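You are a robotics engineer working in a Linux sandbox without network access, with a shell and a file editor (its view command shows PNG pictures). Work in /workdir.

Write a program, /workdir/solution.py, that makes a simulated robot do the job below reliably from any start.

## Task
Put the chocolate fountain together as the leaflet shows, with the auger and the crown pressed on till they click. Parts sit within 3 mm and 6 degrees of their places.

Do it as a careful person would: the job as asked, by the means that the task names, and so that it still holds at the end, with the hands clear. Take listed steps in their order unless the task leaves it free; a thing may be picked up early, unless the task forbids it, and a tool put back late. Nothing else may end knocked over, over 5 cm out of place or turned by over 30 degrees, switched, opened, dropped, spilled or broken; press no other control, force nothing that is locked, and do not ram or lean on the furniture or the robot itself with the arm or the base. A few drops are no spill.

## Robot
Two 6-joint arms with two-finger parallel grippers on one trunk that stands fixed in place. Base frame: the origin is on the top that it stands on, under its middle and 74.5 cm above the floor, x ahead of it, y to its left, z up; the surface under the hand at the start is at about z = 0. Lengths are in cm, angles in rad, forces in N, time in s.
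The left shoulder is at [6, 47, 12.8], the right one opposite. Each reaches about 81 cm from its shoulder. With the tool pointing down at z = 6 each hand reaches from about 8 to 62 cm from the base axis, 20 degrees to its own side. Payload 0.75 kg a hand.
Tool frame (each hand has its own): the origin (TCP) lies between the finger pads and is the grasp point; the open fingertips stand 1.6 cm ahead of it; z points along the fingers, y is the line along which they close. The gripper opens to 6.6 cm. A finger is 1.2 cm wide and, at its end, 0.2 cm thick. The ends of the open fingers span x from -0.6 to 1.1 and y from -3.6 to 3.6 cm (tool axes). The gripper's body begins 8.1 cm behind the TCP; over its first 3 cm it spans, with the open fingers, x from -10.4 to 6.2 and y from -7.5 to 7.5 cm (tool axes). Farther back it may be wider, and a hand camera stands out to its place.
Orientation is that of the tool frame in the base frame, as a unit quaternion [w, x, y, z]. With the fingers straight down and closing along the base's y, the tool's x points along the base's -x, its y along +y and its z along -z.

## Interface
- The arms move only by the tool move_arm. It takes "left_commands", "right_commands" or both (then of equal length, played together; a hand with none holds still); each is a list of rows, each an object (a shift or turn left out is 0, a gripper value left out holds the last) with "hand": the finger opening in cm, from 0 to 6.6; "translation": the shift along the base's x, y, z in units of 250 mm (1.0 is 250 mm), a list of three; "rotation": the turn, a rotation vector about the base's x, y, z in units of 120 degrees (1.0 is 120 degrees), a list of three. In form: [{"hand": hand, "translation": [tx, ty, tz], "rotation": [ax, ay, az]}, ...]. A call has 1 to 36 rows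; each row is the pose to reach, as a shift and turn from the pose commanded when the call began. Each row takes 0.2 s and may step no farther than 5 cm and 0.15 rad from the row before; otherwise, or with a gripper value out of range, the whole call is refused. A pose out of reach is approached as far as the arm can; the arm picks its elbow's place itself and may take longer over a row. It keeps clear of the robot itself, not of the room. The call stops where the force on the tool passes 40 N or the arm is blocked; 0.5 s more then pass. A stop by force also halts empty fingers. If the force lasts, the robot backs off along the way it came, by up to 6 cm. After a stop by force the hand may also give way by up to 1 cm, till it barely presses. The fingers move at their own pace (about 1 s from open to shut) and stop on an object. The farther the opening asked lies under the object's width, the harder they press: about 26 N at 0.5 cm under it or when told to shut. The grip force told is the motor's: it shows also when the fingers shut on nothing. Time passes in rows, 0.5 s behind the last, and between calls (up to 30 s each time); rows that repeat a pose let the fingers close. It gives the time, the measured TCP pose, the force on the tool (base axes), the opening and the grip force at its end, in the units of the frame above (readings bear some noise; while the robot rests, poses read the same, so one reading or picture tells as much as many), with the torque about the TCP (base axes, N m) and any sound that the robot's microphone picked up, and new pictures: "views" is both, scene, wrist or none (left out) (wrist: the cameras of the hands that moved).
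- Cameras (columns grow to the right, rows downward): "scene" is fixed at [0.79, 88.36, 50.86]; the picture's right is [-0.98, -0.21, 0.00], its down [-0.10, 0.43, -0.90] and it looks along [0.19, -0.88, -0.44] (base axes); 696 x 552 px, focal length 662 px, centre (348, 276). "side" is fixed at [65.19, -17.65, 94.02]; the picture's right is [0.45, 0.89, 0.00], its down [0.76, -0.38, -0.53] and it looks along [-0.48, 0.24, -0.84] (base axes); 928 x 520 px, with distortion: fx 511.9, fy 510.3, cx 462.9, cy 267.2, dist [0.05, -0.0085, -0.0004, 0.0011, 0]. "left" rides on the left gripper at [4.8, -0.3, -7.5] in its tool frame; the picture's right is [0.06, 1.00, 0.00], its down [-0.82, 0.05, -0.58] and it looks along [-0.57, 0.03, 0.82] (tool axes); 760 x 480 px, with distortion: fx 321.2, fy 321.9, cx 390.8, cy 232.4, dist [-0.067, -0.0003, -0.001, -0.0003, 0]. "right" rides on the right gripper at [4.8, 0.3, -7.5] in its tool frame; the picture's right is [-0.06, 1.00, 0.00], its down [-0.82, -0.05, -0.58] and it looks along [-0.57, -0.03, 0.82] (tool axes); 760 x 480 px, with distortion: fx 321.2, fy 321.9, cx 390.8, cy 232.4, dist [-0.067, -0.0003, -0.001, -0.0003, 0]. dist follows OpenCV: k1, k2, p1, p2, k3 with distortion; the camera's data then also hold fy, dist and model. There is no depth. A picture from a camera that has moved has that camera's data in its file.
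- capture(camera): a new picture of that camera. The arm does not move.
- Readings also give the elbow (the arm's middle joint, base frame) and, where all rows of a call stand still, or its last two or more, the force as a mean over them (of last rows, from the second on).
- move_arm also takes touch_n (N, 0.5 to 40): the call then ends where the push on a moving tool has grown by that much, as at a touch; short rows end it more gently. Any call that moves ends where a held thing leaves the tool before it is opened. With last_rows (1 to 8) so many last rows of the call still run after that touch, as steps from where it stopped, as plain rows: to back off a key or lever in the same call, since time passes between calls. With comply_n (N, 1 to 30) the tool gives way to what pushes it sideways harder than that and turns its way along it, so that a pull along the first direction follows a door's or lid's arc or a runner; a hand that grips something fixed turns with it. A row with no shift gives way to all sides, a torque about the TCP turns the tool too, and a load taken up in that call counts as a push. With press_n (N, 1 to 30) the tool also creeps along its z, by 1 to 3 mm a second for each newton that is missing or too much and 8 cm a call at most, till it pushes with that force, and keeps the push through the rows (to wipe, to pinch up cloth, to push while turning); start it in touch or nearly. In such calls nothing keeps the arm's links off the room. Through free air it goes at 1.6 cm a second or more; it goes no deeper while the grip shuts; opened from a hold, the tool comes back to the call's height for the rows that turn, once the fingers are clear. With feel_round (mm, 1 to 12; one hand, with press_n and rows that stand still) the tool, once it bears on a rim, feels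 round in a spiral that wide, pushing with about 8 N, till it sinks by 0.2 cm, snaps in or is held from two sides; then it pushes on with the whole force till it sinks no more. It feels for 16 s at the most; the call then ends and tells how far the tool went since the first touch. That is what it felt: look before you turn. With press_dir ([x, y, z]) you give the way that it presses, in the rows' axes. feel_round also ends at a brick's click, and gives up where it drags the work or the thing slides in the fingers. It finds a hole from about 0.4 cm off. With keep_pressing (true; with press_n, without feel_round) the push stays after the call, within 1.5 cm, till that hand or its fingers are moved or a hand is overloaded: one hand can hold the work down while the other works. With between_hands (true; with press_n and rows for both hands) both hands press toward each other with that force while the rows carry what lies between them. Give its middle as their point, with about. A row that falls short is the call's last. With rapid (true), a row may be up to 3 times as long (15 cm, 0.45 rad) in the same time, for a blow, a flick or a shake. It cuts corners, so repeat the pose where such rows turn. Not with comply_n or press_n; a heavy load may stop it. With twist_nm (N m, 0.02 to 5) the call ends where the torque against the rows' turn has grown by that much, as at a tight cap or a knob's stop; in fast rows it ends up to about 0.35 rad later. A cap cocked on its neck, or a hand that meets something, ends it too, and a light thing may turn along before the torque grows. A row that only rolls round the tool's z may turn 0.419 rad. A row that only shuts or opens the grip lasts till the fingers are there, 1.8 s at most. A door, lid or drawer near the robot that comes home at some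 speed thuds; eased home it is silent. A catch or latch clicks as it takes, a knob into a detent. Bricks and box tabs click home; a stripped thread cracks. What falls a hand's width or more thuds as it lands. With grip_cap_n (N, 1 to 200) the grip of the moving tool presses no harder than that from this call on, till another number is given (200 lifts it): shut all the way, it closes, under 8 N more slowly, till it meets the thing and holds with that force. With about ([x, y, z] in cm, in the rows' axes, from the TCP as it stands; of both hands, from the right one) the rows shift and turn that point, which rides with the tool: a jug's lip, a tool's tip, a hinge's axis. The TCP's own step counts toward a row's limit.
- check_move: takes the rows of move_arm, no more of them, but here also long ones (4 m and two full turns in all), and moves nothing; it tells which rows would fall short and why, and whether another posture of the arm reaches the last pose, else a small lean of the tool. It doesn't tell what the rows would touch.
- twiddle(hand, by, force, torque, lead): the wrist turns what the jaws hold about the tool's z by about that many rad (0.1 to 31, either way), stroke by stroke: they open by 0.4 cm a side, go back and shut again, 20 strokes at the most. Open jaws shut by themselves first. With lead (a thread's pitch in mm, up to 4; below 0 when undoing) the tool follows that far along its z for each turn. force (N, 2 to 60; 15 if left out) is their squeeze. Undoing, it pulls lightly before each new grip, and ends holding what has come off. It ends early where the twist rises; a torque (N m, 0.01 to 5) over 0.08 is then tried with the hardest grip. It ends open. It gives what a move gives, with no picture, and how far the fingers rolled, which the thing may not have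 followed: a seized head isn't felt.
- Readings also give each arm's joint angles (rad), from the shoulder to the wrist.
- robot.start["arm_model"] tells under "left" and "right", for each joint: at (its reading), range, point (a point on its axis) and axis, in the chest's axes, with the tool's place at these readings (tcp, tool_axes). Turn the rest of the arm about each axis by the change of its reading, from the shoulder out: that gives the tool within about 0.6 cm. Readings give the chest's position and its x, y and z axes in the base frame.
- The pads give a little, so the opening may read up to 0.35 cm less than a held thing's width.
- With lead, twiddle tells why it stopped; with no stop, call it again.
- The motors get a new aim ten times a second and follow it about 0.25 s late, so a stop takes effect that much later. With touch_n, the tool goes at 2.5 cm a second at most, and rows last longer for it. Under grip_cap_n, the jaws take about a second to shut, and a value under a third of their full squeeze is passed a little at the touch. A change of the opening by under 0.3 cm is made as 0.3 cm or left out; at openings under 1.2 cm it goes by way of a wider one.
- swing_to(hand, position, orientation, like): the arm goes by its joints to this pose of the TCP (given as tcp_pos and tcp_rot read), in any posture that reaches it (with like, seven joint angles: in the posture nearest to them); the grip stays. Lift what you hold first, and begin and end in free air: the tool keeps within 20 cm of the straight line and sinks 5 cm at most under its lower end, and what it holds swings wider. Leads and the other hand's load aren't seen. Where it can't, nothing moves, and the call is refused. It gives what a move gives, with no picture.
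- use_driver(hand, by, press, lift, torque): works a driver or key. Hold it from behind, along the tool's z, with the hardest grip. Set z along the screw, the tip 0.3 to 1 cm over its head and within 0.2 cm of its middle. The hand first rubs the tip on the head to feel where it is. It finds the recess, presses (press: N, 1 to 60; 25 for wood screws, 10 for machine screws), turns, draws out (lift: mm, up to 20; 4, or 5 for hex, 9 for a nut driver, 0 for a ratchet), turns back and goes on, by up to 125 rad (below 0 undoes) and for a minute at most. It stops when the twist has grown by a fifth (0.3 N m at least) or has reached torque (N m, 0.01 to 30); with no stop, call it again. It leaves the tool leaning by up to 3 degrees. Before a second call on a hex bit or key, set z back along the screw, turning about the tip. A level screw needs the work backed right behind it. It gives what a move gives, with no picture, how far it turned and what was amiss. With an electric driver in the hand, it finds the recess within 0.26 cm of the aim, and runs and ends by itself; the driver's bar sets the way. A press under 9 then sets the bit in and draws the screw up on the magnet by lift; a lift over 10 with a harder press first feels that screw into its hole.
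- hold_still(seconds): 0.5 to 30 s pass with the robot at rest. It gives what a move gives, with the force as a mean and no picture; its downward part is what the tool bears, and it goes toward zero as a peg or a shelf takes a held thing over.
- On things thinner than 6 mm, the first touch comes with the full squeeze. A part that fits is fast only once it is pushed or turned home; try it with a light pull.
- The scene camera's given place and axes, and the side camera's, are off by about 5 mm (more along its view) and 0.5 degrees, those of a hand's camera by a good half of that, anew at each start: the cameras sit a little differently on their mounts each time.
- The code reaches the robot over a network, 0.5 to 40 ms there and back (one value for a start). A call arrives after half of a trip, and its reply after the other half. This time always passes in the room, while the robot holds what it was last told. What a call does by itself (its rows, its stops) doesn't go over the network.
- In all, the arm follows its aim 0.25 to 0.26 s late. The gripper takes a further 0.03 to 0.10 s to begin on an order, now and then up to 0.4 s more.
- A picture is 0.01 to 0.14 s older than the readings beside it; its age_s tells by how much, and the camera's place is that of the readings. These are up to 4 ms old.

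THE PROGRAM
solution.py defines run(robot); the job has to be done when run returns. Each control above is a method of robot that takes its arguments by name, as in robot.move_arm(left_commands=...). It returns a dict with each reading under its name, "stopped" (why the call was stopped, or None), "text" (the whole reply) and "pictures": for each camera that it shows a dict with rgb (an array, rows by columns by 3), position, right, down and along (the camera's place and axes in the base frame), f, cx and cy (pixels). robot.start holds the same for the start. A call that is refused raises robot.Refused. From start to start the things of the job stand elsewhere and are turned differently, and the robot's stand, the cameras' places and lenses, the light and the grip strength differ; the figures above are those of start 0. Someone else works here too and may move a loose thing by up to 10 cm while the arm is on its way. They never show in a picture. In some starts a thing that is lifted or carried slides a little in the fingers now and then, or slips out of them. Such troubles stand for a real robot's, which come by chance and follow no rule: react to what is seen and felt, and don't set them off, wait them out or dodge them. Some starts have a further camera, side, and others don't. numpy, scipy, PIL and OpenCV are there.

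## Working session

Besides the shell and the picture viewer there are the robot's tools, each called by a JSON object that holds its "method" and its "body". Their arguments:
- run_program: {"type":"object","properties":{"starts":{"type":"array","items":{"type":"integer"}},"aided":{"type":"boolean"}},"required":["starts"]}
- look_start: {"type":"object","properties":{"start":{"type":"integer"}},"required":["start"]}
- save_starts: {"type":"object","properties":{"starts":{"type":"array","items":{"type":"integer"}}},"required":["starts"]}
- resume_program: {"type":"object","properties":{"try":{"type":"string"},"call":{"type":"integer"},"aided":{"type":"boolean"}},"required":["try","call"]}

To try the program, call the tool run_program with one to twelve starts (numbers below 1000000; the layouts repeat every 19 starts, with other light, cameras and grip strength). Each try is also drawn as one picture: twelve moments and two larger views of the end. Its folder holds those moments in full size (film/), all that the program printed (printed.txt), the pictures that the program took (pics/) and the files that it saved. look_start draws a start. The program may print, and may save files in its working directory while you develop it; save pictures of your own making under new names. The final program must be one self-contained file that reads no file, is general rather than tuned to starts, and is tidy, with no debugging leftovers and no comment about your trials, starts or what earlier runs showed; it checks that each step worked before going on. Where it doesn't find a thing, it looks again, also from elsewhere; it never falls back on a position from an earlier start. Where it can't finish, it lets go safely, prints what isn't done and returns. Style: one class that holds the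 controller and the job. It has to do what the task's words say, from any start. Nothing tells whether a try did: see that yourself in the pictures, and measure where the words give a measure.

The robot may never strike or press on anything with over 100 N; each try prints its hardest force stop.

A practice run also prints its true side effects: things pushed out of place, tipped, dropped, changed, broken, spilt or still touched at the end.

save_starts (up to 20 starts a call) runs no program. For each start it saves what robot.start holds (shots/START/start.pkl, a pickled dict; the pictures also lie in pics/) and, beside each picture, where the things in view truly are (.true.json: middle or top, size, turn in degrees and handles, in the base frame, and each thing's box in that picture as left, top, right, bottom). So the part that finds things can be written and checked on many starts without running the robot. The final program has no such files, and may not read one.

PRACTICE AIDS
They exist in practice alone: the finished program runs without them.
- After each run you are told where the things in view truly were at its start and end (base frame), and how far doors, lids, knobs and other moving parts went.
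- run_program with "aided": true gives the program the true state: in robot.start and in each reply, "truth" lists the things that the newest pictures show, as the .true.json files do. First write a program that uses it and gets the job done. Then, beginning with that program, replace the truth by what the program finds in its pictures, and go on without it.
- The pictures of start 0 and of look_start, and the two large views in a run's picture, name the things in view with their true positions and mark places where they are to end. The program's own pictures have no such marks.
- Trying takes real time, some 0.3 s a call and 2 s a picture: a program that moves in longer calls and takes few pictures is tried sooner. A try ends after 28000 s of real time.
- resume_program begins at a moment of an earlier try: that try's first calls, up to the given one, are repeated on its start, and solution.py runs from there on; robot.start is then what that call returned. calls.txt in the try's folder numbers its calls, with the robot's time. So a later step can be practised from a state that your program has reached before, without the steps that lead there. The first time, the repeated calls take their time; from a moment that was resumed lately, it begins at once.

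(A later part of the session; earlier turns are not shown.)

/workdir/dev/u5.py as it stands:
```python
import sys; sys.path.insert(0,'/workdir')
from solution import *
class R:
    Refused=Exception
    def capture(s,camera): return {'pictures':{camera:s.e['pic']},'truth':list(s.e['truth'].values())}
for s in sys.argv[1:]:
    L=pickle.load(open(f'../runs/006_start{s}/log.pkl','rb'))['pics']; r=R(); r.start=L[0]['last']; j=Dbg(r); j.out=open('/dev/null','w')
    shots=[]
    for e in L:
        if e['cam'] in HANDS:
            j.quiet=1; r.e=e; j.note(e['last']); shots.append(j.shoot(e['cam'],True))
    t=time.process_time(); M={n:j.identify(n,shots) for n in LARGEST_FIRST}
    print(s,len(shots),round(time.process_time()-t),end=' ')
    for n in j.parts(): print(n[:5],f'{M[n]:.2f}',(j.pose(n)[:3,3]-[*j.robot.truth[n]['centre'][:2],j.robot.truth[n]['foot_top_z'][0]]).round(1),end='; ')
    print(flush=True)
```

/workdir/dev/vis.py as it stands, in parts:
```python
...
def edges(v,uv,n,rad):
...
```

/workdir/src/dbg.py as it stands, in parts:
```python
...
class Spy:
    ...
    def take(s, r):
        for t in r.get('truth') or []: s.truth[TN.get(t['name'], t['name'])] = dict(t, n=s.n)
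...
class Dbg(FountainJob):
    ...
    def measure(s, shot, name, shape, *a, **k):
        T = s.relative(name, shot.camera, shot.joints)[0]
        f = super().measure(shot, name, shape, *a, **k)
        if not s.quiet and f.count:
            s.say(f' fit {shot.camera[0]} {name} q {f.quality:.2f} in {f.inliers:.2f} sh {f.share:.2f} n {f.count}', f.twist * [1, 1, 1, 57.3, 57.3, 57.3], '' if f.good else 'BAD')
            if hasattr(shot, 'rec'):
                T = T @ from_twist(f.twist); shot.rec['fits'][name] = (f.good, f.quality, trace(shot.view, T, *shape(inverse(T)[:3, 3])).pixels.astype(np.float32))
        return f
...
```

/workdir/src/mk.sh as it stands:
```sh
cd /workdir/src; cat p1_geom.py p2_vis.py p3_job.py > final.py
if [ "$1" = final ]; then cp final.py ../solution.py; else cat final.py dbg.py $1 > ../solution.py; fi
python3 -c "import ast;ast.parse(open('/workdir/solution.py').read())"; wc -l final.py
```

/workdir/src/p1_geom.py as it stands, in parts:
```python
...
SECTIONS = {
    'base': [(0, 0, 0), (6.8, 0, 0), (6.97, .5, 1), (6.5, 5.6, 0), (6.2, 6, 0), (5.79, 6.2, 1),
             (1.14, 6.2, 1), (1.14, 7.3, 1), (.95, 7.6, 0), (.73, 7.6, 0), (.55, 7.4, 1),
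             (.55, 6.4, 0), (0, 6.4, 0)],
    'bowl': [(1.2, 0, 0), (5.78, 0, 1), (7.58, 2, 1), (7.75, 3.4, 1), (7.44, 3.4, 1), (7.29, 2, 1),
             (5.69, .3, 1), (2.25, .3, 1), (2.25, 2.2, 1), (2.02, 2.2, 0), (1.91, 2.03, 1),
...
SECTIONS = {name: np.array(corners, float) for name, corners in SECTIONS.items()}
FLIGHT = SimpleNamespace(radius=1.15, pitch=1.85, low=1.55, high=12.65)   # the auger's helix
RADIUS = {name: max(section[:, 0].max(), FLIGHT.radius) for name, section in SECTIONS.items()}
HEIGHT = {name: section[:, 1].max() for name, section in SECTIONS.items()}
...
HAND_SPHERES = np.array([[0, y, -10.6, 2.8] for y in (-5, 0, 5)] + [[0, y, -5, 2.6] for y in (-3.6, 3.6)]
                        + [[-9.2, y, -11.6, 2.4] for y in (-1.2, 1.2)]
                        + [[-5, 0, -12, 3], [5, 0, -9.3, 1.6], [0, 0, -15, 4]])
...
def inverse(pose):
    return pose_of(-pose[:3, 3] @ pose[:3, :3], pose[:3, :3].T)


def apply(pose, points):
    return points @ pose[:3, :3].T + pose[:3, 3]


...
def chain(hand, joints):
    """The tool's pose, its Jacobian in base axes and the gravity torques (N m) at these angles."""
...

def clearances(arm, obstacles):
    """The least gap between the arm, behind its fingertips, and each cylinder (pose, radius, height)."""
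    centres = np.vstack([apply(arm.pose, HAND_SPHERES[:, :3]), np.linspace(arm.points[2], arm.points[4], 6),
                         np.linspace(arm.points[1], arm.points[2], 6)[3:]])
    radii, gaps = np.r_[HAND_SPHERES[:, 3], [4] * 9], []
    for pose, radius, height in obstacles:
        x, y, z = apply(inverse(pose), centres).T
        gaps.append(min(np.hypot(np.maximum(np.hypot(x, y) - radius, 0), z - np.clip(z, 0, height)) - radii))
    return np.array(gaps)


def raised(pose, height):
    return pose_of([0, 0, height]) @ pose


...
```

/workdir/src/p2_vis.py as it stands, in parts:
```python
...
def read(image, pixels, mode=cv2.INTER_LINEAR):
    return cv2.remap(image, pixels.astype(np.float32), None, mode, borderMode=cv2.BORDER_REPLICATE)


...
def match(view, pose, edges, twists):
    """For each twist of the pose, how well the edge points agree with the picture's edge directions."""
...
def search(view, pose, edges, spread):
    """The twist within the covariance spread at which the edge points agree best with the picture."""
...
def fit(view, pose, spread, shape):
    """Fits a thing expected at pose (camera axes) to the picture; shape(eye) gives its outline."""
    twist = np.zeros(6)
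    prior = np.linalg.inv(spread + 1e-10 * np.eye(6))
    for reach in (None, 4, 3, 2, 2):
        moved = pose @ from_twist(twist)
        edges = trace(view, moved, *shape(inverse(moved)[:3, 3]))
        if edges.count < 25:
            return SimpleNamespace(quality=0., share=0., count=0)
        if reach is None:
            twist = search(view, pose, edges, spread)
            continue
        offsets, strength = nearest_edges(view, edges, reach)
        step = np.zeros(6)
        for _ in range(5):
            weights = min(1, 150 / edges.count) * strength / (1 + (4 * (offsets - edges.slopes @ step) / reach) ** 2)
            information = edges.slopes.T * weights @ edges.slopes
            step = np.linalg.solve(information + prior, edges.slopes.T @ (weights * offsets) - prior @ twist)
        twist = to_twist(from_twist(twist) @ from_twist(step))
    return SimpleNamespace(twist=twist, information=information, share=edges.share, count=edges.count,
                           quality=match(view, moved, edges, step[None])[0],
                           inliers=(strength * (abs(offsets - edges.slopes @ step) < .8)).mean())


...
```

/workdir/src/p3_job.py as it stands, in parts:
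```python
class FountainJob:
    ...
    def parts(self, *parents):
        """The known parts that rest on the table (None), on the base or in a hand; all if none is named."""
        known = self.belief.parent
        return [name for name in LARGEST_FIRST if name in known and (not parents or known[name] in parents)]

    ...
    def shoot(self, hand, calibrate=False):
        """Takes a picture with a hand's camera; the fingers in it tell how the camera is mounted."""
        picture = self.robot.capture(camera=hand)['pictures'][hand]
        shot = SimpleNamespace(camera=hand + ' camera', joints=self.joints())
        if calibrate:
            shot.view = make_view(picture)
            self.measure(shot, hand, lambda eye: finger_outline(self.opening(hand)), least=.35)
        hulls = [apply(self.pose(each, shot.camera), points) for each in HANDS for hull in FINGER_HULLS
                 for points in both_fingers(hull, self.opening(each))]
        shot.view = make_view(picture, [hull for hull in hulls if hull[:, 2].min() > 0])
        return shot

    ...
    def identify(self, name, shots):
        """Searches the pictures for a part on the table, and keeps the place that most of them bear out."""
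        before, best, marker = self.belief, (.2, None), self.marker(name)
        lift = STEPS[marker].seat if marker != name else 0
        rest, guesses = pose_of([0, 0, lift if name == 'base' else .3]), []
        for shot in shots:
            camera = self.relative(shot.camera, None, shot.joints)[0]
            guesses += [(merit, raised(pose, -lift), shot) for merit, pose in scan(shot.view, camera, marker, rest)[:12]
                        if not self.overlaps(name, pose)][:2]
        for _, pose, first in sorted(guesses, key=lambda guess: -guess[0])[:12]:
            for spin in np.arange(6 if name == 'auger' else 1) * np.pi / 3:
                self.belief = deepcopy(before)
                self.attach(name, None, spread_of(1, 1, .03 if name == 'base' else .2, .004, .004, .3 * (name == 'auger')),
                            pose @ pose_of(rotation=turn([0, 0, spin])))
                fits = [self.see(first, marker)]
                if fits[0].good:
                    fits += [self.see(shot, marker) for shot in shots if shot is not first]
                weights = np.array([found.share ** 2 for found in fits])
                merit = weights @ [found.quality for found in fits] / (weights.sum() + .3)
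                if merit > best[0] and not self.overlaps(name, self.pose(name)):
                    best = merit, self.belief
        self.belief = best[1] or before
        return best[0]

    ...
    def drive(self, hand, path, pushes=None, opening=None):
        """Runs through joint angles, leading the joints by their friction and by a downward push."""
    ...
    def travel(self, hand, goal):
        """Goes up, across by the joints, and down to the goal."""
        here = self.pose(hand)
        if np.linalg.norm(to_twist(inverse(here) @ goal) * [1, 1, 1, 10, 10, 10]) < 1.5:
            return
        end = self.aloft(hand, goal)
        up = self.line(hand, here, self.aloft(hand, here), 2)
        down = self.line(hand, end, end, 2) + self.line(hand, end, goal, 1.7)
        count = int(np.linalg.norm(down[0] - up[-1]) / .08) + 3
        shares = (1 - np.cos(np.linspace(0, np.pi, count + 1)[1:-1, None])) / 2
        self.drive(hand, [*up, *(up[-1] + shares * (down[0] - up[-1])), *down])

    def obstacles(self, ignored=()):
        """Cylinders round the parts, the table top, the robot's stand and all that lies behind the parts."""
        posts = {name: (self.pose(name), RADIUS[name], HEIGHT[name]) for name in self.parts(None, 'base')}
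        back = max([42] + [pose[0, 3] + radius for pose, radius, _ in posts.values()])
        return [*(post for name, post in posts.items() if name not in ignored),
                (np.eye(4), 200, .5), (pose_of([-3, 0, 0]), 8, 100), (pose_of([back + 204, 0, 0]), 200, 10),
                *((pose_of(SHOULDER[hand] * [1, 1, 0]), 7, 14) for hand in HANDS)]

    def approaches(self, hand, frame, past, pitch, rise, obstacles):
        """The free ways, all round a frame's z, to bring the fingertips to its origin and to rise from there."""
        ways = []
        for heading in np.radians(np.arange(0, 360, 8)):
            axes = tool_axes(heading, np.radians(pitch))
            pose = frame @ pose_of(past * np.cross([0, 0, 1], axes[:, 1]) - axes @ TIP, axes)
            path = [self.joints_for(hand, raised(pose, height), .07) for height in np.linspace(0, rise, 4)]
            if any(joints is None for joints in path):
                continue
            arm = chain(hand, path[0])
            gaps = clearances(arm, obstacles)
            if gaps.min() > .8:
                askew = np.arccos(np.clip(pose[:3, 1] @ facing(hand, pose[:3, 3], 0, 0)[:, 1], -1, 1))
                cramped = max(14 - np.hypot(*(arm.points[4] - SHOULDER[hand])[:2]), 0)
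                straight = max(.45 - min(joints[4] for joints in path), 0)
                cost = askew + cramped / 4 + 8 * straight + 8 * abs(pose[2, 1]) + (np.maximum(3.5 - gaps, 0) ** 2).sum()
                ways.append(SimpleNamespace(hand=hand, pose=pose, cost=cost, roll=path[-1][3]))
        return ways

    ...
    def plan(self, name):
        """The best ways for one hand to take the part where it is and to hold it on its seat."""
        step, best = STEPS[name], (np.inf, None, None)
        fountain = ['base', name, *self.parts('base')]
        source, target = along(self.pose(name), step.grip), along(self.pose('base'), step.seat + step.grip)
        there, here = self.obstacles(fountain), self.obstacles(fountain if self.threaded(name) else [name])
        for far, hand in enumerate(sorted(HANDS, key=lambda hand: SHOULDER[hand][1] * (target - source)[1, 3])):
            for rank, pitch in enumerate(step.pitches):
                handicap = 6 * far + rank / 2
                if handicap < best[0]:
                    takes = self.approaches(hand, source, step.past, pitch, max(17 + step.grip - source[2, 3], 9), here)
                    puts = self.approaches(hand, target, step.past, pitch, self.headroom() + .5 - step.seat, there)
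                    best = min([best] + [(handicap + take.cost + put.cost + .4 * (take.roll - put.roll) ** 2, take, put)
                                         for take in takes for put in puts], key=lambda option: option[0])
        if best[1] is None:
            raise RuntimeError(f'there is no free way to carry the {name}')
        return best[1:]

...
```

View /workdir/v/a.png

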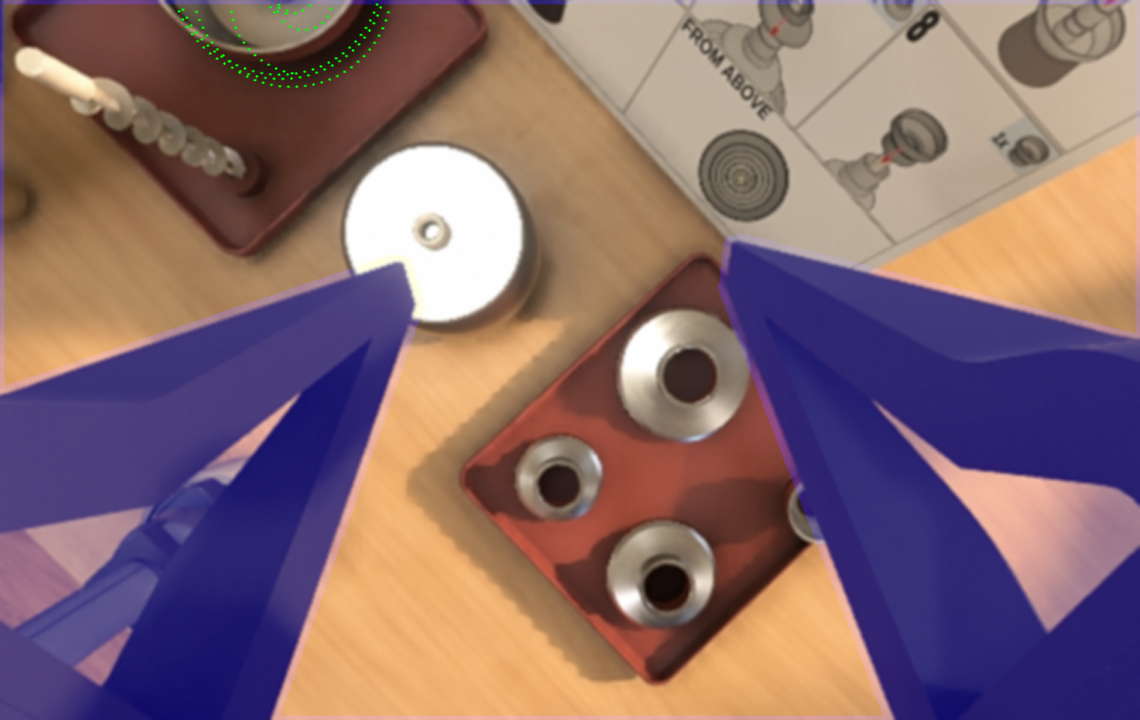

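```bash
cd /workdir/dev; cat > qs.py <<'E'
import re,sys,glob,numpy as np
np.set_printoptions(precision=2,suppress=True,linewidth=200)
D={}
for f in glob.glob('../runs/'+sys.argv[1]+'/log.txt'):
    for l in open(f):
        m=re.search(r'fit (.) (.*) q (\S+) in (\S+) sh (\S+) n (\d+)',l)
        if m: D.setdefault(m[2],[]).append([float(m[i]) for i in (3,4,5,6)])
for k,v in D.items():
    v=np.array(v)
    for lo,hi in ((25,60),(60,100),(100,9999)):
        w=v[(v[:,3]>=lo)&(v[:,3]<hi)]
        if len(w): print(f'{k:12s} n{lo:4d} {len(w):4d} q',np.percentile(w[:,0],[1,5,25,50]),'in',np.percentile(w[:,1],[1,5,25,50]))
E
python3 qs.py '00[78]_*'
```

```text
left         n 100   30 q [0.45 0.46 0.47 0.48] in [0.85 0.87 0.89 0.92]
right        n 100   30 q [0.41 0.42 0.46 0.47] in [0.83 0.84 0.89 0.92]
base         n  25  197 q [0.28 0.33 0.4  0.46] in [0.27 0.33 0.6  0.68]
base         n  60   44 q [0.26 0.28 0.32 0.36] in [0.3  0.4  0.52 0.62]
base         n 100   15 q [0.38 0.4  0.43 0.44] in [0.62 0.63 0.74 0.78]
bowl         n  25    7 q [0.36 0.36 0.38 0.4 ] in [0.77 0.77 0.79 0.81]
bowl         n  60   29 q [0.35 0.36 0.42 0.45] in [0.52 0.61 0.77 0.8 ]
bowl         n 100  326 q [0.3  0.31 0.33 0.36] in [0.56 0.62 0.73 0.79]
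tower        n  25   34 q [0.1  0.11 0.16 0.23] in [0.24 0.37 0.47 0.54]
tower        n  60   26 q [0.14 0.15 0.17 0.23] in [0.37 0.38 0.48 0.56]
tower        n 100  228 q [0.18 0.19 0.22 0.26] in [0.25 0.36 0.48 0.55]
auger        n  25   75 q [0.03 0.05 0.27 0.3 ] in [0.19 0.23 0.5  0.62]
auger        n  60   49 q [0.06 0.18 0.25 0.35] in [0.18 0.38 0.51 0.64]
auger        n 100   48 q [0.05 0.12 0.25 0.32] in [0.18 0.29 0.54 0.66]
crown        n  25   58 q [0.17 0.21 0.3  0.4 ] in [0.41 0.54 0.65 0.82]
crown        n  60    5 q [0.27 0.27 0.28 0.29] in [0.51 0.51 0.53 0.66]
crown        n 100   71 q [0.24 0.27 0.29 0.3 ] in [0.36 0.48 0.66 0.77]
large tier   n  25   26 q [0.37 0.37 0.41 0.43] in [0.49 0.63 0.71 0.77]
large tier   n  60   79 q [0.26 0.26 0.29 0.33] in [0.36 0.38 0.59 0.72]
large tier   n 100  173 q [0.24 0.26 0.33 0.34] in [0.5  0.52 0.64 0.75]
middle tier  n  25   76 q [0.32 0.34 0.35 0.36] in [0.53 0.6  0.63 0.68]
middle tier  n  60   74 q [0.24 0.25 0.32 0.33] in [0.5  0.54 0.58 0.64]
middle tier  n 100  103 q [0.25 0.27 0.3  0.32] in [0.54 0.56 0.62 0.68]
small tier   n  25   33 q [0.27 0.3  0.34 0.39] in [0.36 0.41 0.52 0.62]
small tier   n  60   27 q [0.18 0.22 0.27 0.29] in [0.39 0.51 0.55 0.64]
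small tier   n 100  173 q [0.2  0.23 0.31 0.32] in [0.48 0.54 0.59 0.62]
```

```bash
cd /workdir/src; python3 - <<'E'
v=open('p2_vis.py').read()
v=v.replace('''    return SimpleNamespace(twist=twist, information=information, share=edges.share, count=edges.count,
                           quality=match(view, moved, edges, step[None])[0],
                           inliers=(strength * (abs(offsets - edges.slopes @ step) < .8)).mean())
''','''    on_edges = (strength * (abs(offsets - edges.slopes @ step) < .8)).mean()
    return SimpleNamespace(twist=twist, information=information, share=edges.share, count=edges.count,
                           quality=min(match(view, moved, edges, step[None])[0], on_edges / 2))
''')
open('p2_vis.py','w').write(v)
d=open('dbg.py').read().replace(" in {f.inliers:.2f}","")
open('dbg.py','w').write(d)
g=open('p1_geom.py').read()
a=g.index("def clearances"); b=g.index("def raised(")
g=g[:a]+'''def clearances(arm, obstacles):
    """The arm's least gap to each obstacle: a pose with the radii and heights of cylinders that stand on it."""
    centres = np.vstack([apply(arm.pose, HAND_SPHERES[:, :3]), np.linspace(arm.points[2], arm.points[4], 6),
                         np.linspace(arm.points[1], arm.points[2], 6)[3:]])
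    sizes, gaps = np.r_[HAND_SPHERES[:, 3], [4] * 9], []
    for pose, radii, heights in obstacles:
        x, y, z = apply(inverse(pose), centres).T[..., None]
        gaps.append(min(np.hypot(np.maximum(np.hypot(x, y) - radii, 0), z - np.clip(z, 0, heights)).min(1) - sizes))
    return np.array(gaps)


'''+g[b:]
open('p1_geom.py','w').write(g)
j=open('p3_job.py').read()
j=j.replace("posts = {name: (self.pose(name), RADIUS[name], HEIGHT[name]) for name in self.parts(None, 'base')}\n        back = max([42] + [pose[0, 3] + radius for pose, radius, _ in posts.values()])",
"posts = {name: (self.pose(name), np.maximum(SECTIONS[name][:, 0], FLIGHT.radius), SECTIONS[name][:, 1])\n                 for name in self.parts(None, 'base')}\n        back = max([42] + [post[0][0, 3] + RADIUS[name] for name, post in posts.items()])")
j=j.replace("cost=cost, roll=path[-1][3])","cost=cost, rolls=path[-1][3::2])").replace(".4 * (take.roll - put.roll) ** 2, take, put)",".4 * sum((take.rolls - put.rolls) ** 2), take, put)")
j=j.replace("least=.35)","least=.3)")
j=j.replace('''        self.drive(hand, [*up, *(up[-1] + shares * (down[0] - up[-1])), *down])
''','''        across = up[-1] + shares * (down[0] - up[-1])
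        level = min(chain(hand, joints).pose[2, 3] for joints in (up[-1], down[0]))
        for joints in across:
            arm = chain(hand, joints)
            joints[1] += max(level - arm.pose[2, 3], 0) / min(arm.jacobian[2, 1], -10)
        self.drive(hand, [*up, *across, *down])
''').replace('"""Goes up, across by the joints, and down to the goal."""','"""Goes up, across by the joints without sinking, and down to the goal."""')
open('p3_job.py','w').write(j)
E
sh mk.sh; cd ../dev; export OMP_NUM_THREADS=1 OPENBLAS_NUM_THREADS=1; (python3 pl.py 0 1 2 3 4 5 7 9 10 11 12 13 14 16 18 > /tmp/a2.txt 2>&1 & python3 u5.py 3 6 10 > /tmp/b.txt 2>&1; wait); cut -c1-150 /tmp/a2.txt; cat /tmp/b.txt | sed 's/  */ /g'
```

```text
1021 final.py
0: bow l 30 -34/-22 c1/0 t1 z18 | tow l 55 63/26 c1/0 t7 z18 | aug l 65 -15/-22 c0/0 t0 z22 | lar r 42 -21/-11 c3/0 t0 z24 | mid r 38 25/13 c1/0 t1 z2
1: bow l 30 -53/-34 c1/1 t1 z18 | tow l 55 28/22 c1/0 t2 z18 | aug l 65 18/22 c0/0 t0 z22 | lar r 42 -40/-25 c2/0 t1 z24 | mid r 38 39/24 c1/0 t2 z24 
2: bow l 30 -33/-52 c1/1 t0 z18 | tow l 55 62/21 c1/0 t8 z17 | aug l 65 -15/-20 c0/0 t0 z22 | lar r 42 -20/-18 c4/0 t0 z24 | mid r 38 -25/-9 c1/0 t1 z
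3: bow l 30 31/10 c1/0 t1 z18 | tow l 35 -105/-46 c3/1 t8 z18 | aug l 65 18/19 c0/0 t0 z22 | lar r 42 -28/-19 c2/0 t0 z24 | mid r 38 25/13 c1/0 t1 z24
4: bow l 30 -28/-17 c0/0 t0 z18 | tow l 55 -37/-26 c1/0 t4 z18 | aug l 65 17/23 c0/0 t0 z22 | lar r 42 -41/-25 c4/0 t1 z24 | mid r 38 -58/-33 c1/1 t3 
5: bow l 30 -33/-23 c1/0 t0 z18 | tow l 55 71/33 c1/1 t6 z18 | aug l 65 -15/-24 c0/0 t0 z22 | lar r 42 31/14 c9/0 t1 z24 | mid r 38 27/14 c0/0 t1 z24 
7: bow l 30 30/21 c1/0 t0 z18 | tow l 55 39/29 c1/1 t3 z18 | aug l 65 -19/-19 c0/0 t0 z22 | lar r 42 -32/-22 c5/0 t1 z24 | mid r 38 -33/-22 c1/0 t1 z2
9: bow l 30 36/24 c1/0 t1 z18 | tow l 55 78/24 c2/0 t10 z16 | aug l 65 29/24 c1/0 t1 z22 | lar r 42 -24/-8 c3/0 t1 z24 | mid r 38 -27/-16 c1/0 t1 z24 
10: bow l 30 -36/-32 c1/1 t0 z18 | tow l 55 -81/-32 c1/1 t8 z17 | aug l 65 -23/-24 c0/0 t0 z22 | lar r 42 -79/-28 c4/0 t5 z23 | mid r 38 33/21 c1/0 t1
11: bow l 30 32/24 c1/0 t0 z18 | tow l 55 48/24 c1/0 t4 z18 | aug l 65 -15/-24 c0/0 t0 z22 | lar r 42 24/20 c5/0 t0 z24 | mid r 38 -26/-12 c0/0 t1 z24
12: bow l 30 32/18 c1/0 t1 z18 | tow l 55 74/26 c1/0 t9 z17 | aug l 65 -15/-23 c0/0 t0 z22 | lar r 42 -18/-21 c9/0 t0 z24 | mid r 38 27/12 c0/0 t1 z24
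13: bow l 30 -38/-5 c1/0 t3 z18 | tow l 55 39/19 c1/0 t5 z18 | aug l 65 24/19 c0/0 t1 z22 | lar r 42 29/20 c9/0 t0 z24 | mid r 38 -25/-12 c1/0 t1 z24 
14: bow l 30 -33/-28 c1/0 t0 z18 | tow l 55 77/20 c1/0 t12 z16 | aug l 65 19/21 c0/0 t0 z22 | lar r 42 -29/-17 c1/0 t1 z24 | mid r 38 -26/-17 c0/0 t1 
16: bow l 30 -33/-24 c1/0 t0 z18 | tow l 35 -106/-39 c3/1 t9 z18 | aug l 65 -15/-24 c0/0 t0 z22 | lar r 42 -27/-11 c6/0 t1 z24 | mid r 38 -26/-11 c0/0
18: bow l 30 -36/-37 c1/1 t0 z18 | tow l 55 60/28 c1/0 t5 z18 | aug l 65 -23/-21 c0/0 t0 z22 | lar r 42 76/31 c3/1 t4 z23 | mid r 38 44/22 c1/0 t3 z24
3 8 42 bowl 0.34 [ 0.7 -0.3 -0. ]; base 0.38 [ 0.4 -0.3 -0. ]; large 0.29 [ 0.2 -0.3 -0. ]; middl 0.28 [0.4 0.1 0. ]; tower 0.26 [ 0.8 -0.1 0. ]; small 0.26 [ 0.2 -0.2 0. ]; crown 0.32 [ 0.5 -0.1 0.1]; auger 0.28 [ 0.6 -0.2 -0.1]; 
6 8 38 bowl 0.31 [ 0.4 -0.5 0. ]; base 0.34 [ 0.2 -0.3 0. ]; large 0.23 [-0.1 -0.5 -0.1]; middl 0.25 [-0.2 -0.2 -0.2]; tower 0.20 [ 0.5 -0.3 -0.2]; small 0.24 [-0.1 -0.2 -0.1]; crown 0.24 [-0.1 -0.5 -0.2]; auger 0.27 [ 0.3 -0.4 -0.1]; 
10 8 42 bowl 0.33 [ 0.1 -0.1 -0. ]; base 0.38 [ 0. 0. -0.]; large 0.30 [ 0.1 0. -0. ]; middl 0.29 [ 0.1 0.1 -0. ]; tower 0.22 [ 0. -0. -0.]; small 0.26 [ 0.1 0. -0. ]; crown 0.32 [0. 0. 0.]; auger 0.29 [ 0.1 -0. -0.1]; 
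```

```bash
cd /workdir/src; sed -i 's|on_edges / 2))|.6 * on_edges))|' p2_vis.py; sed -i 's|self.belief, (.2, None), self.marker|self.belief, (.18, None), self.marker|' p3_job.py; sh mk.sh
```

```text
1021 final.py
```

{"method": "run_program", "body": {"starts": [1,2,11], "aided": true}}

```text
start 1: the program ran to its end; ended at 688 s after 334 calls; force stops 0; side effects: none; picture: runs/010_start1/film.png
truly, at the start (base frame, cm): chocolate fountain base middle [25.6, -7.1, 3.8], turned 28.0 degrees; fountain bowl middle [35.0, 19.9, 2.1], turned -91.0 degrees; fountain tower middle [22.7, 26.4, 7.0], turned -57.0 degrees; large tier middle [38.0, -26.0, 1.7], turned -90.0 degrees; middle tier middle [25.2, -36.0, 1.7], turned -90.0 degrees; small tier middle [24.5, -24.5, 1.7], turned -90.0 degrees; auger middle [22.3, 11.2, 8.0], turned -91.0 degrees; fountain crown middle [42.6, -37.2, 1.8], turned -132.0 degrees; parts tray middle [32.0, -30.5, 0.8], turned -90.0 degrees; parts tray middle [30.9, 18.0, 0.8], turned -91.0 degrees; leaflet middle [60.8, -13.0, 13.3], turned -90.0 degrees
truly, at the end (base frame, cm): chocolate fountain base middle [25.6, -7.1, 3.8], turned 28.0 degrees; fountain bowl middle [25.6, -7.2, 7.9], turned -108.0 degrees; fountain tower middle [25.6, -7.1, 13.1], turned -80.0 degrees; large tier middle [38.0, -26.0, 1.7], turned -90.0 degrees; middle tier middle [25.2, -36.0, 1.7], turned -90.0 degrees; small tier middle [24.5, -24.5, 1.7], turned -90.0 degrees; auger middle [25.6, -7.1, 13.9], turned -99.0 degrees; fountain crown middle [42.6, -37.2, 1.8], turned -132.0 degrees; parts tray middle [32.0, -30.5, 0.8], turned -90.0 degrees; parts tray middle [30.9, 18.0, 0.8], turned -91.0 degrees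; leaflet middle [60.8, -13.0, 13.3], turned -90.0 degrees
Setback: the auger is not seen where it should be
Setback: not found: auger
Setback: not found: auger
Not done: auger, large tier, middle tier, small tier, crown
calls 334 pics 139 time 687.8 cpu 124

start 2: the program ran to its end; ended at 673 s after 350 calls; force stops 0; side effects: none; picture: runs/010_start2/film.png
truly, at the start (base frame, cm): chocolate fountain base middle [23.4, 2.8, 3.8], turned 27.0 degrees; fountain bowl middle [37.5, 27.6, 2.1], turned 176.0 degrees; fountain tower middle [21.9, 35.3, 7.0], turned 176.0 degrees; large tier middle [38.0, -16.0, 1.7], turned -90.0 degrees; middle tier middle [25.2, -26.0, 1.7], turned -90.0 degrees; small tier middle [26.4, -13.4, 1.7], turned 95.0 degrees; auger middle [23.5, 19.5, 8.0], turned -90.0 degrees; fountain crown middle [39.9, -30.0, 1.8], turned -71.0 degrees; parts tray middle [32.0, -20.5, 0.8], turned -90.0 degrees; leaflet middle [57.8, 4.5, 13.3], turned -90.0 degrees; parts tray middle [32.0, 26.5, 0.8], turned -90.0 degrees
truly, at the end (base frame, cm): chocolate fountain base middle [23.4, 2.8, 3.8], turned 27.0 degrees; fountain bowl middle [23.5, 2.7, 7.9], turned 119.0 degrees; fountain tower middle [23.4, 2.7, 13.1], turned 99.0 degrees; large tier middle [38.0, -16.0, 1.7], turned -90.0 degrees; middle tier middle [25.2, -26.0, 1.7], turned -90.0 degrees; small tier middle [26.4, -13.4, 1.7], turned 95.0 degrees; auger middle [23.4, 2.8, 13.9], turned -104.0 degrees; fountain crown middle [39.9, -30.0, 1.8], turned -71.0 degrees; parts tray middle [32.0, 26.5, 0.8], turned -90.0 degrees; parts tray middle [32.0, -20.5, 0.8], turned -90.0 degrees
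Setback: the auger is not seen where it should be
Setback: not found: auger
Setback: not found: auger
Not done: auger, large tier, middle tier, small tier, crown
calls 350 pics 147 time 673.2 cpu 134

start 11: the program ran to its end; ended at 681 s after 321 calls; force stops 0; side effects: none; picture: runs/010_start11/film.png
truly, at the start (base frame, cm): chocolate fountain base middle [26.8, 4.4, 3.8], turned -102.0 degrees; fountain bowl middle [36.0, 28.5, 2.1], turned -90.0 degrees; fountain tower middle [10.2, 25.7, 6.6], turned -151.0 degrees; large tier middle [35.7, -14.3, 1.7], turned -79.0 degrees; middle tier middle [25.1, -26.6, 1.7], turned -79.0 degrees; small tier middle [22.4, -14.0, 1.7], turned -34.0 degrees; auger middle [23.5, 19.5, 8.0], turned -90.0 degrees; fountain crown middle [38.4, -28.2, 1.8], turned -169.0 degrees; parts tray middle [32.0, 26.5, 0.8], turned -90.0 degrees; parts tray middle [30.7, -19.9, 0.8], turned -79.0 degrees; leaflet middle [57.5, 3.0, 13.3], turned -90.0 degrees
truly, at the end (base frame, cm): chocolate fountain base middle [26.8, 4.4, 3.8], turned -102.0 degrees; fountain bowl middle [26.9, 4.4, 7.9], turned -129.0 degrees; fountain tower middle [26.8, 4.5, 13.1], turned -159.0 degrees; large tier middle [35.7, -14.3, 1.7], turned -79.0 degrees; middle tier middle [25.1, -26.6, 1.7], turned -79.0 degrees; small tier middle [22.4, -14.0, 1.7], turned -34.0 degrees; auger middle [22.6, 21.8, 7.8], turned -63.0 degrees; fountain crown middle [38.4, -28.2, 1.8], turned -169.0 degrees; parts tray middle [32.0, 26.5, 0.8], turned -90.0 degrees; parts tray middle [30.7, -19.9, 0.8], turned -79.0 degrees
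Setback: the fingers did not close on the auger
Setback: not found: auger
Setback: the auger is not seen where it should be
Not done: auger, large tier, middle tier, small tier, crown
calls 321 pics 127 time 681.0 cpu 132
```

```bash
cd /workdir/dev; for s in 1 2 11; do echo == $s; grep -n -E "RAISE|IDENT|TEXT|>> (fit_part|release|press|pick|lower)" ../runs/010_start$s/log.txt | cut -c1-170; done
```

```text
== 1
6:[8 27.9] >> fit_part bowl
34:[33 73.9]  IDENT bowl [35.28 20.06  0.31] tilt [0. 0.] ERR [ 0.28  0.16 -0.09] true z 0.4 tilt 0 0.36854704509676145 [35.0, 19.9, 2.1] 9.9s
35:[33 73.9]  IDENT base [25.61 -7.07 -0.  ] tilt [ 0.1 -0. ] ERR [ 0.02  0.03 -0.  ] true z 0.0 tilt 0 0.4150349456662488 [25.6, -7.1, 3.8] 6.6s
36:[33 73.9]  IDENT large tier [ 37.94 -25.95   0.52] tilt [-0.  -0.1] ERR [-0.06  0.05  0.07] true z 0.4 tilt 0 0.3182673048562205 [38.0, -26.0, 1.7] 6.6s
37:[33 73.9]  IDENT middle tier [ 25.14 -35.97   0.3 ] tilt [-0.   0.1] ERR [-0.06  0.03 -0.15] true z 0.4 tilt 0 0.2870705436857346 [25.2, -36.0, 1.7] 5.7s
38:[33 73.9]  IDENT tower [22.71 25.93  0.34] tilt [ 0.2 -0.1] ERR [ 0.03 -0.49 -0.06] true z 0.4 tilt 0 0.25912009862216834 [22.7, 26.4, 7.0] 7.0s
39:[33 73.9]  IDENT small tier [ 24.45 -24.39   0.56] tilt [ 0.4 -0.2] ERR [-0.04  0.1   0.11] true z 0.4 tilt 0 0.2745409521466066 [24.5, -24.5, 1.7] 5.9s
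40:[33 73.9]  IDENT crown [ 42.48 -37.15   0.5 ] tilt [-0.  0.] ERR [-0.12  0.05  0.05] true z 0.4 tilt 0 0.3375584660134565 [42.6, -37.2, 1.8] 6.0s
41:[33 73.9]  IDENT auger [22.33 11.24  0.26] tilt [ 0.1 -0.2] ERR [ 0.05  0.01 -0.14] true z 0.4 tilt 0 0.2930819649562829 [22.3, 11.2, 8.0] 9.6s
43:[36 119.5]  >> pick bowl
107:[61 159.7]  >> lower bowl
121:[64 161.3]  >> release bowl base
140:[69 168.3] >> fit_part tower
141:[69 168.3]  >> pick tower
237:[92 208.7]  >> lower tower
256:[95 210.6]  >> release tower base
277:[100 217.2] >> fit_part auger
278:[100 217.2]  >> pick auger
473:[144 272.0]  >> lower auger
493:[147 278.5]  >> release auger base
516:[152 285.1]  >> press auger
538:[158 292.8]   RAISE press the auger is not seen where it should be
544:[166 328.1] >> fit_part auger
616:[191 375.2]  IDENT auger MISSING 0.18 [25.6, -7.1, 13.9] 4.9s
689:[217 432.3]  IDENT auger MISSING 0.18 [25.6, -7.1, 13.9] 5.4s
764:[243 488.3]  IDENT auger MISSING 0.18 [25.6, -7.1, 13.9] 4.8s
765:[243 488.3]  RAISE fit_part not found: auger
770:[248 502.7] >> fit_part auger
842:[273 549.6]  IDENT auger MISSING 0.18 [25.6, -7.1, 13.9] 5.4s
917:[299 607.2]  IDENT auger MISSING 0.18 [25.6, -7.1, 13.9] 5.2s
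990:[325 665.2]  IDENT auger MISSING 0.18 [25.6, -7.1, 13.9] 8.6s
991:[325 665.2]  RAISE fit_part not found: auger
== 2
6:[8 26.9] >> fit_part bowl
34:[33 72.5]  IDENT bowl [37.6  27.57  0.29] tilt [-0. -0.] ERR [ 0.1  -0.03 -0.11] true z 0.4 tilt 0 0.3823366284350675 [37.5, 27.6, 2.1] 9.1s
35:[33 72.5]  IDENT base [23.63  2.81 -0.  ] tilt [0.  0.1] ERR [ 0.24  0.02 -0.  ] true z 0.0 tilt 0 0.40421731771109753 [23.4, 2.8, 3.8] 7.1s
36:[33 72.5]  IDENT large tier [ 38.4  -15.82   0.42] tilt [ 0.1 -0.1] ERR [ 0.4   0.18 -0.03] true z 0.4 tilt 0 0.29939429032140913 [38.0, -16.0, 1.7] 6.8s
37:[33 72.5]  IDENT middle tier [ 25.65 -25.84   0.43] tilt [ 0.1 -0. ] ERR [ 0.46  0.16 -0.02] true z 0.4 tilt 0 0.2805090043101549 [25.2, -26.0, 1.7] 6.8s
38:[33 72.5]  IDENT tower [22.1  35.31  0.25] tilt [0. 0.] ERR [ 0.2   0.01 -0.15] true z 0.4 tilt 0 0.26751538118637797 [21.9, 35.3, 7.0] 6.9s
39:[33 72.5]  IDENT small tier [ 26.8  -13.24   0.43] tilt [ 0.1 -0.1] ERR [ 0.4   0.16 -0.02] true z 0.4 tilt 0 0.2956616296866868 [26.4, -13.4, 1.7] 6.1s
40:[33 72.5]  IDENT crown [ 40.39 -29.86   0.46] tilt [-0.  0.] ERR [0.49 0.14 0.01] true z 0.4 tilt 0 0.3227978628540552 [39.9, -30.0, 1.8] 6.4s
41:[33 72.5]  IDENT auger [23.8  19.55  0.22] tilt [-0.1 -0.1] ERR [ 0.29  0.03 -0.18] true z 0.4 tilt 0 0.2978130454973763 [23.5, 19.5, 8.0] 12.7s
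43:[36 119.1]  >> pick bowl
143:[71 165.5]  >> lower bowl
158:[74 167.1]  >> release bowl base
178:[79 173.3] >> fit_part tower
179:[79 173.3]  >> pick tower
274:[108 214.9]  >> lower tower
293:[111 216.7]  >> release tower base
314:[116 223.4] >> fit_part auger
315:[116 223.4]  >> pick auger
527:[160 265.0]  >> lower auger
547:[163 271.5]  >> release auger base
570:[168 278.2]  >> press auger
595:[175 287.0]   RAISE press the auger is not seen where it should be
601:[182 312.6] >> fit_part auger
681:[207 359.6]  IDENT auger MISSING 0.18 [23.4, 2.8, 13.9] 6.2s
765:[233 417.9]  IDENT auger MISSING 0.18 [23.4, 2.8, 13.9] 5.8s
842:[259 474.2]  IDENT auger MISSING 0.18 [23.4, 2.8, 13.9] 6.0s
843:[259 474.2]  RAISE fit_part not found: auger
848:[264 489.7] >> fit_part auger
928:[289 536.9]  IDENT auger MISSING 0.18 [23.4, 2.8, 13.9] 6.5s
1011:[315 594.8]  IDENT auger MISSING 0.18 [23.4, 2.8, 13.9] 6.4s
1095:[341 654.0]  IDENT auger MISSING 0.18 [23.4, 2.8, 13.9] 5.2s
1096:[341 654.0]  RAISE fit_part not found: auger
== 11
6:[8 27.5] >> fit_part bowl
34:[33 72.6]  IDENT bowl [36.63 28.46  0.33] tilt [ 0. -0.] ERR [ 0.63 -0.04 -0.07] true z 0.4 tilt 0 0.35204578608648446 [36.0, 28.5, 2.1] 9.5s
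35:[33 72.6]  IDENT base [26.95  4.22 -0.  ] tilt [ 0.1 -0.1] ERR [ 0.16 -0.18 -0.  ] true z 0.0 tilt 0 0.42138567739249233 [26.8, 4.4, 3.8] 7.3s
36:[33 72.6]  IDENT large tier [ 35.81 -14.54   0.31] tilt [ 0.2 -0.1] ERR [ 0.11 -0.24 -0.14] true z 0.4 tilt 0 0.31576394949900255 [35.7, -14.3, 1.7] 6.8s
37:[33 72.6]  IDENT middle tier [ 25.08 -26.71   0.33] tilt [ 0.1 -0. ] ERR [-0.02 -0.12 -0.12] true z 0.4 tilt 0 0.29251703011679075 [25.1, -26.6, 1.7] 6.3s
38:[33 72.6]  IDENT tower [10.52 25.69  0.02] tilt [-0.  -0.1] ERR [ 0.32 -0.02  0.02] true z 0.0 tilt 0 0.23070690244429612 [10.2, 25.7, 6.6] 7.2s
39:[33 72.6]  IDENT small tier [ 22.47 -14.03   0.38] tilt [ 0.1 -0.1] ERR [ 0.08 -0.03 -0.07] true z 0.4 tilt 0 0.28462472501383124 [22.4, -14.0, 1.7] 6.3s
40:[33 72.6]  IDENT crown [ 38.42 -28.37   0.32] tilt [ 0.1 -0. ] ERR [ 0.02 -0.17 -0.13] true z 0.4 tilt 0 0.32386667890436266 [38.4, -28.2, 1.8] 6.4s
41:[33 72.6]  IDENT auger [23.79 19.33  0.33] tilt [ 0.1 -0.2] ERR [ 0.3  -0.2  -0.07] true z 0.4 tilt 0 0.290294801893929 [23.5, 19.5, 8.0] 11.8s
43:[36 119.1]  >> pick bowl
127:[65 148.9]  >> lower bowl
140:[68 150.5]  >> release bowl base
157:[73 158.3] >> fit_part tower
158:[73 158.3]  >> pick tower
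303:[114 204.0]  >> lower tower
321:[117 205.8]  >> release tower base
340:[122 213.5] >> fit_part auger
341:[122 213.5]  >> pick auger
376:[137 244.2]   RAISE pick the fingers did not close on the auger
382:[146 280.4] >> fit_part auger
462:[171 326.6]  IDENT auger MISSING 0.18 [22.6, 21.8, 7.8] 6.0s
543:[197 386.9]  IDENT auger MISSING 0.18 [22.6, 21.8, 7.8] 6.7s
631:[223 447.3]  IDENT auger MISSING 0.18 [22.6, 21.8, 7.8] 5.5s
632:[223 447.3]  RAISE fit_part not found: auger
637:[228 461.6] >> fit_part auger
717:[253 508.1]  IDENT auger MISSING 0.18 [22.6, 21.8, 7.8] 7.1s
802:[279 564.9]  IDENT auger MISSING 0.18 [22.6, 21.8, 7.8] 7.2s
881:[305 624.0]  IDENT auger [ 36.6 -33.    0.3] tilt [0. 0.] ERR [ 14.  -54.8   0.1] true z 0.3 tilt 21 0.24686779093966676 [22.6, 21.8, 7.8] 7.6s
883:[307 646.3]  >> pick auger
893:[310 651.6]   RAISE pick the auger is not seen where it should be
```

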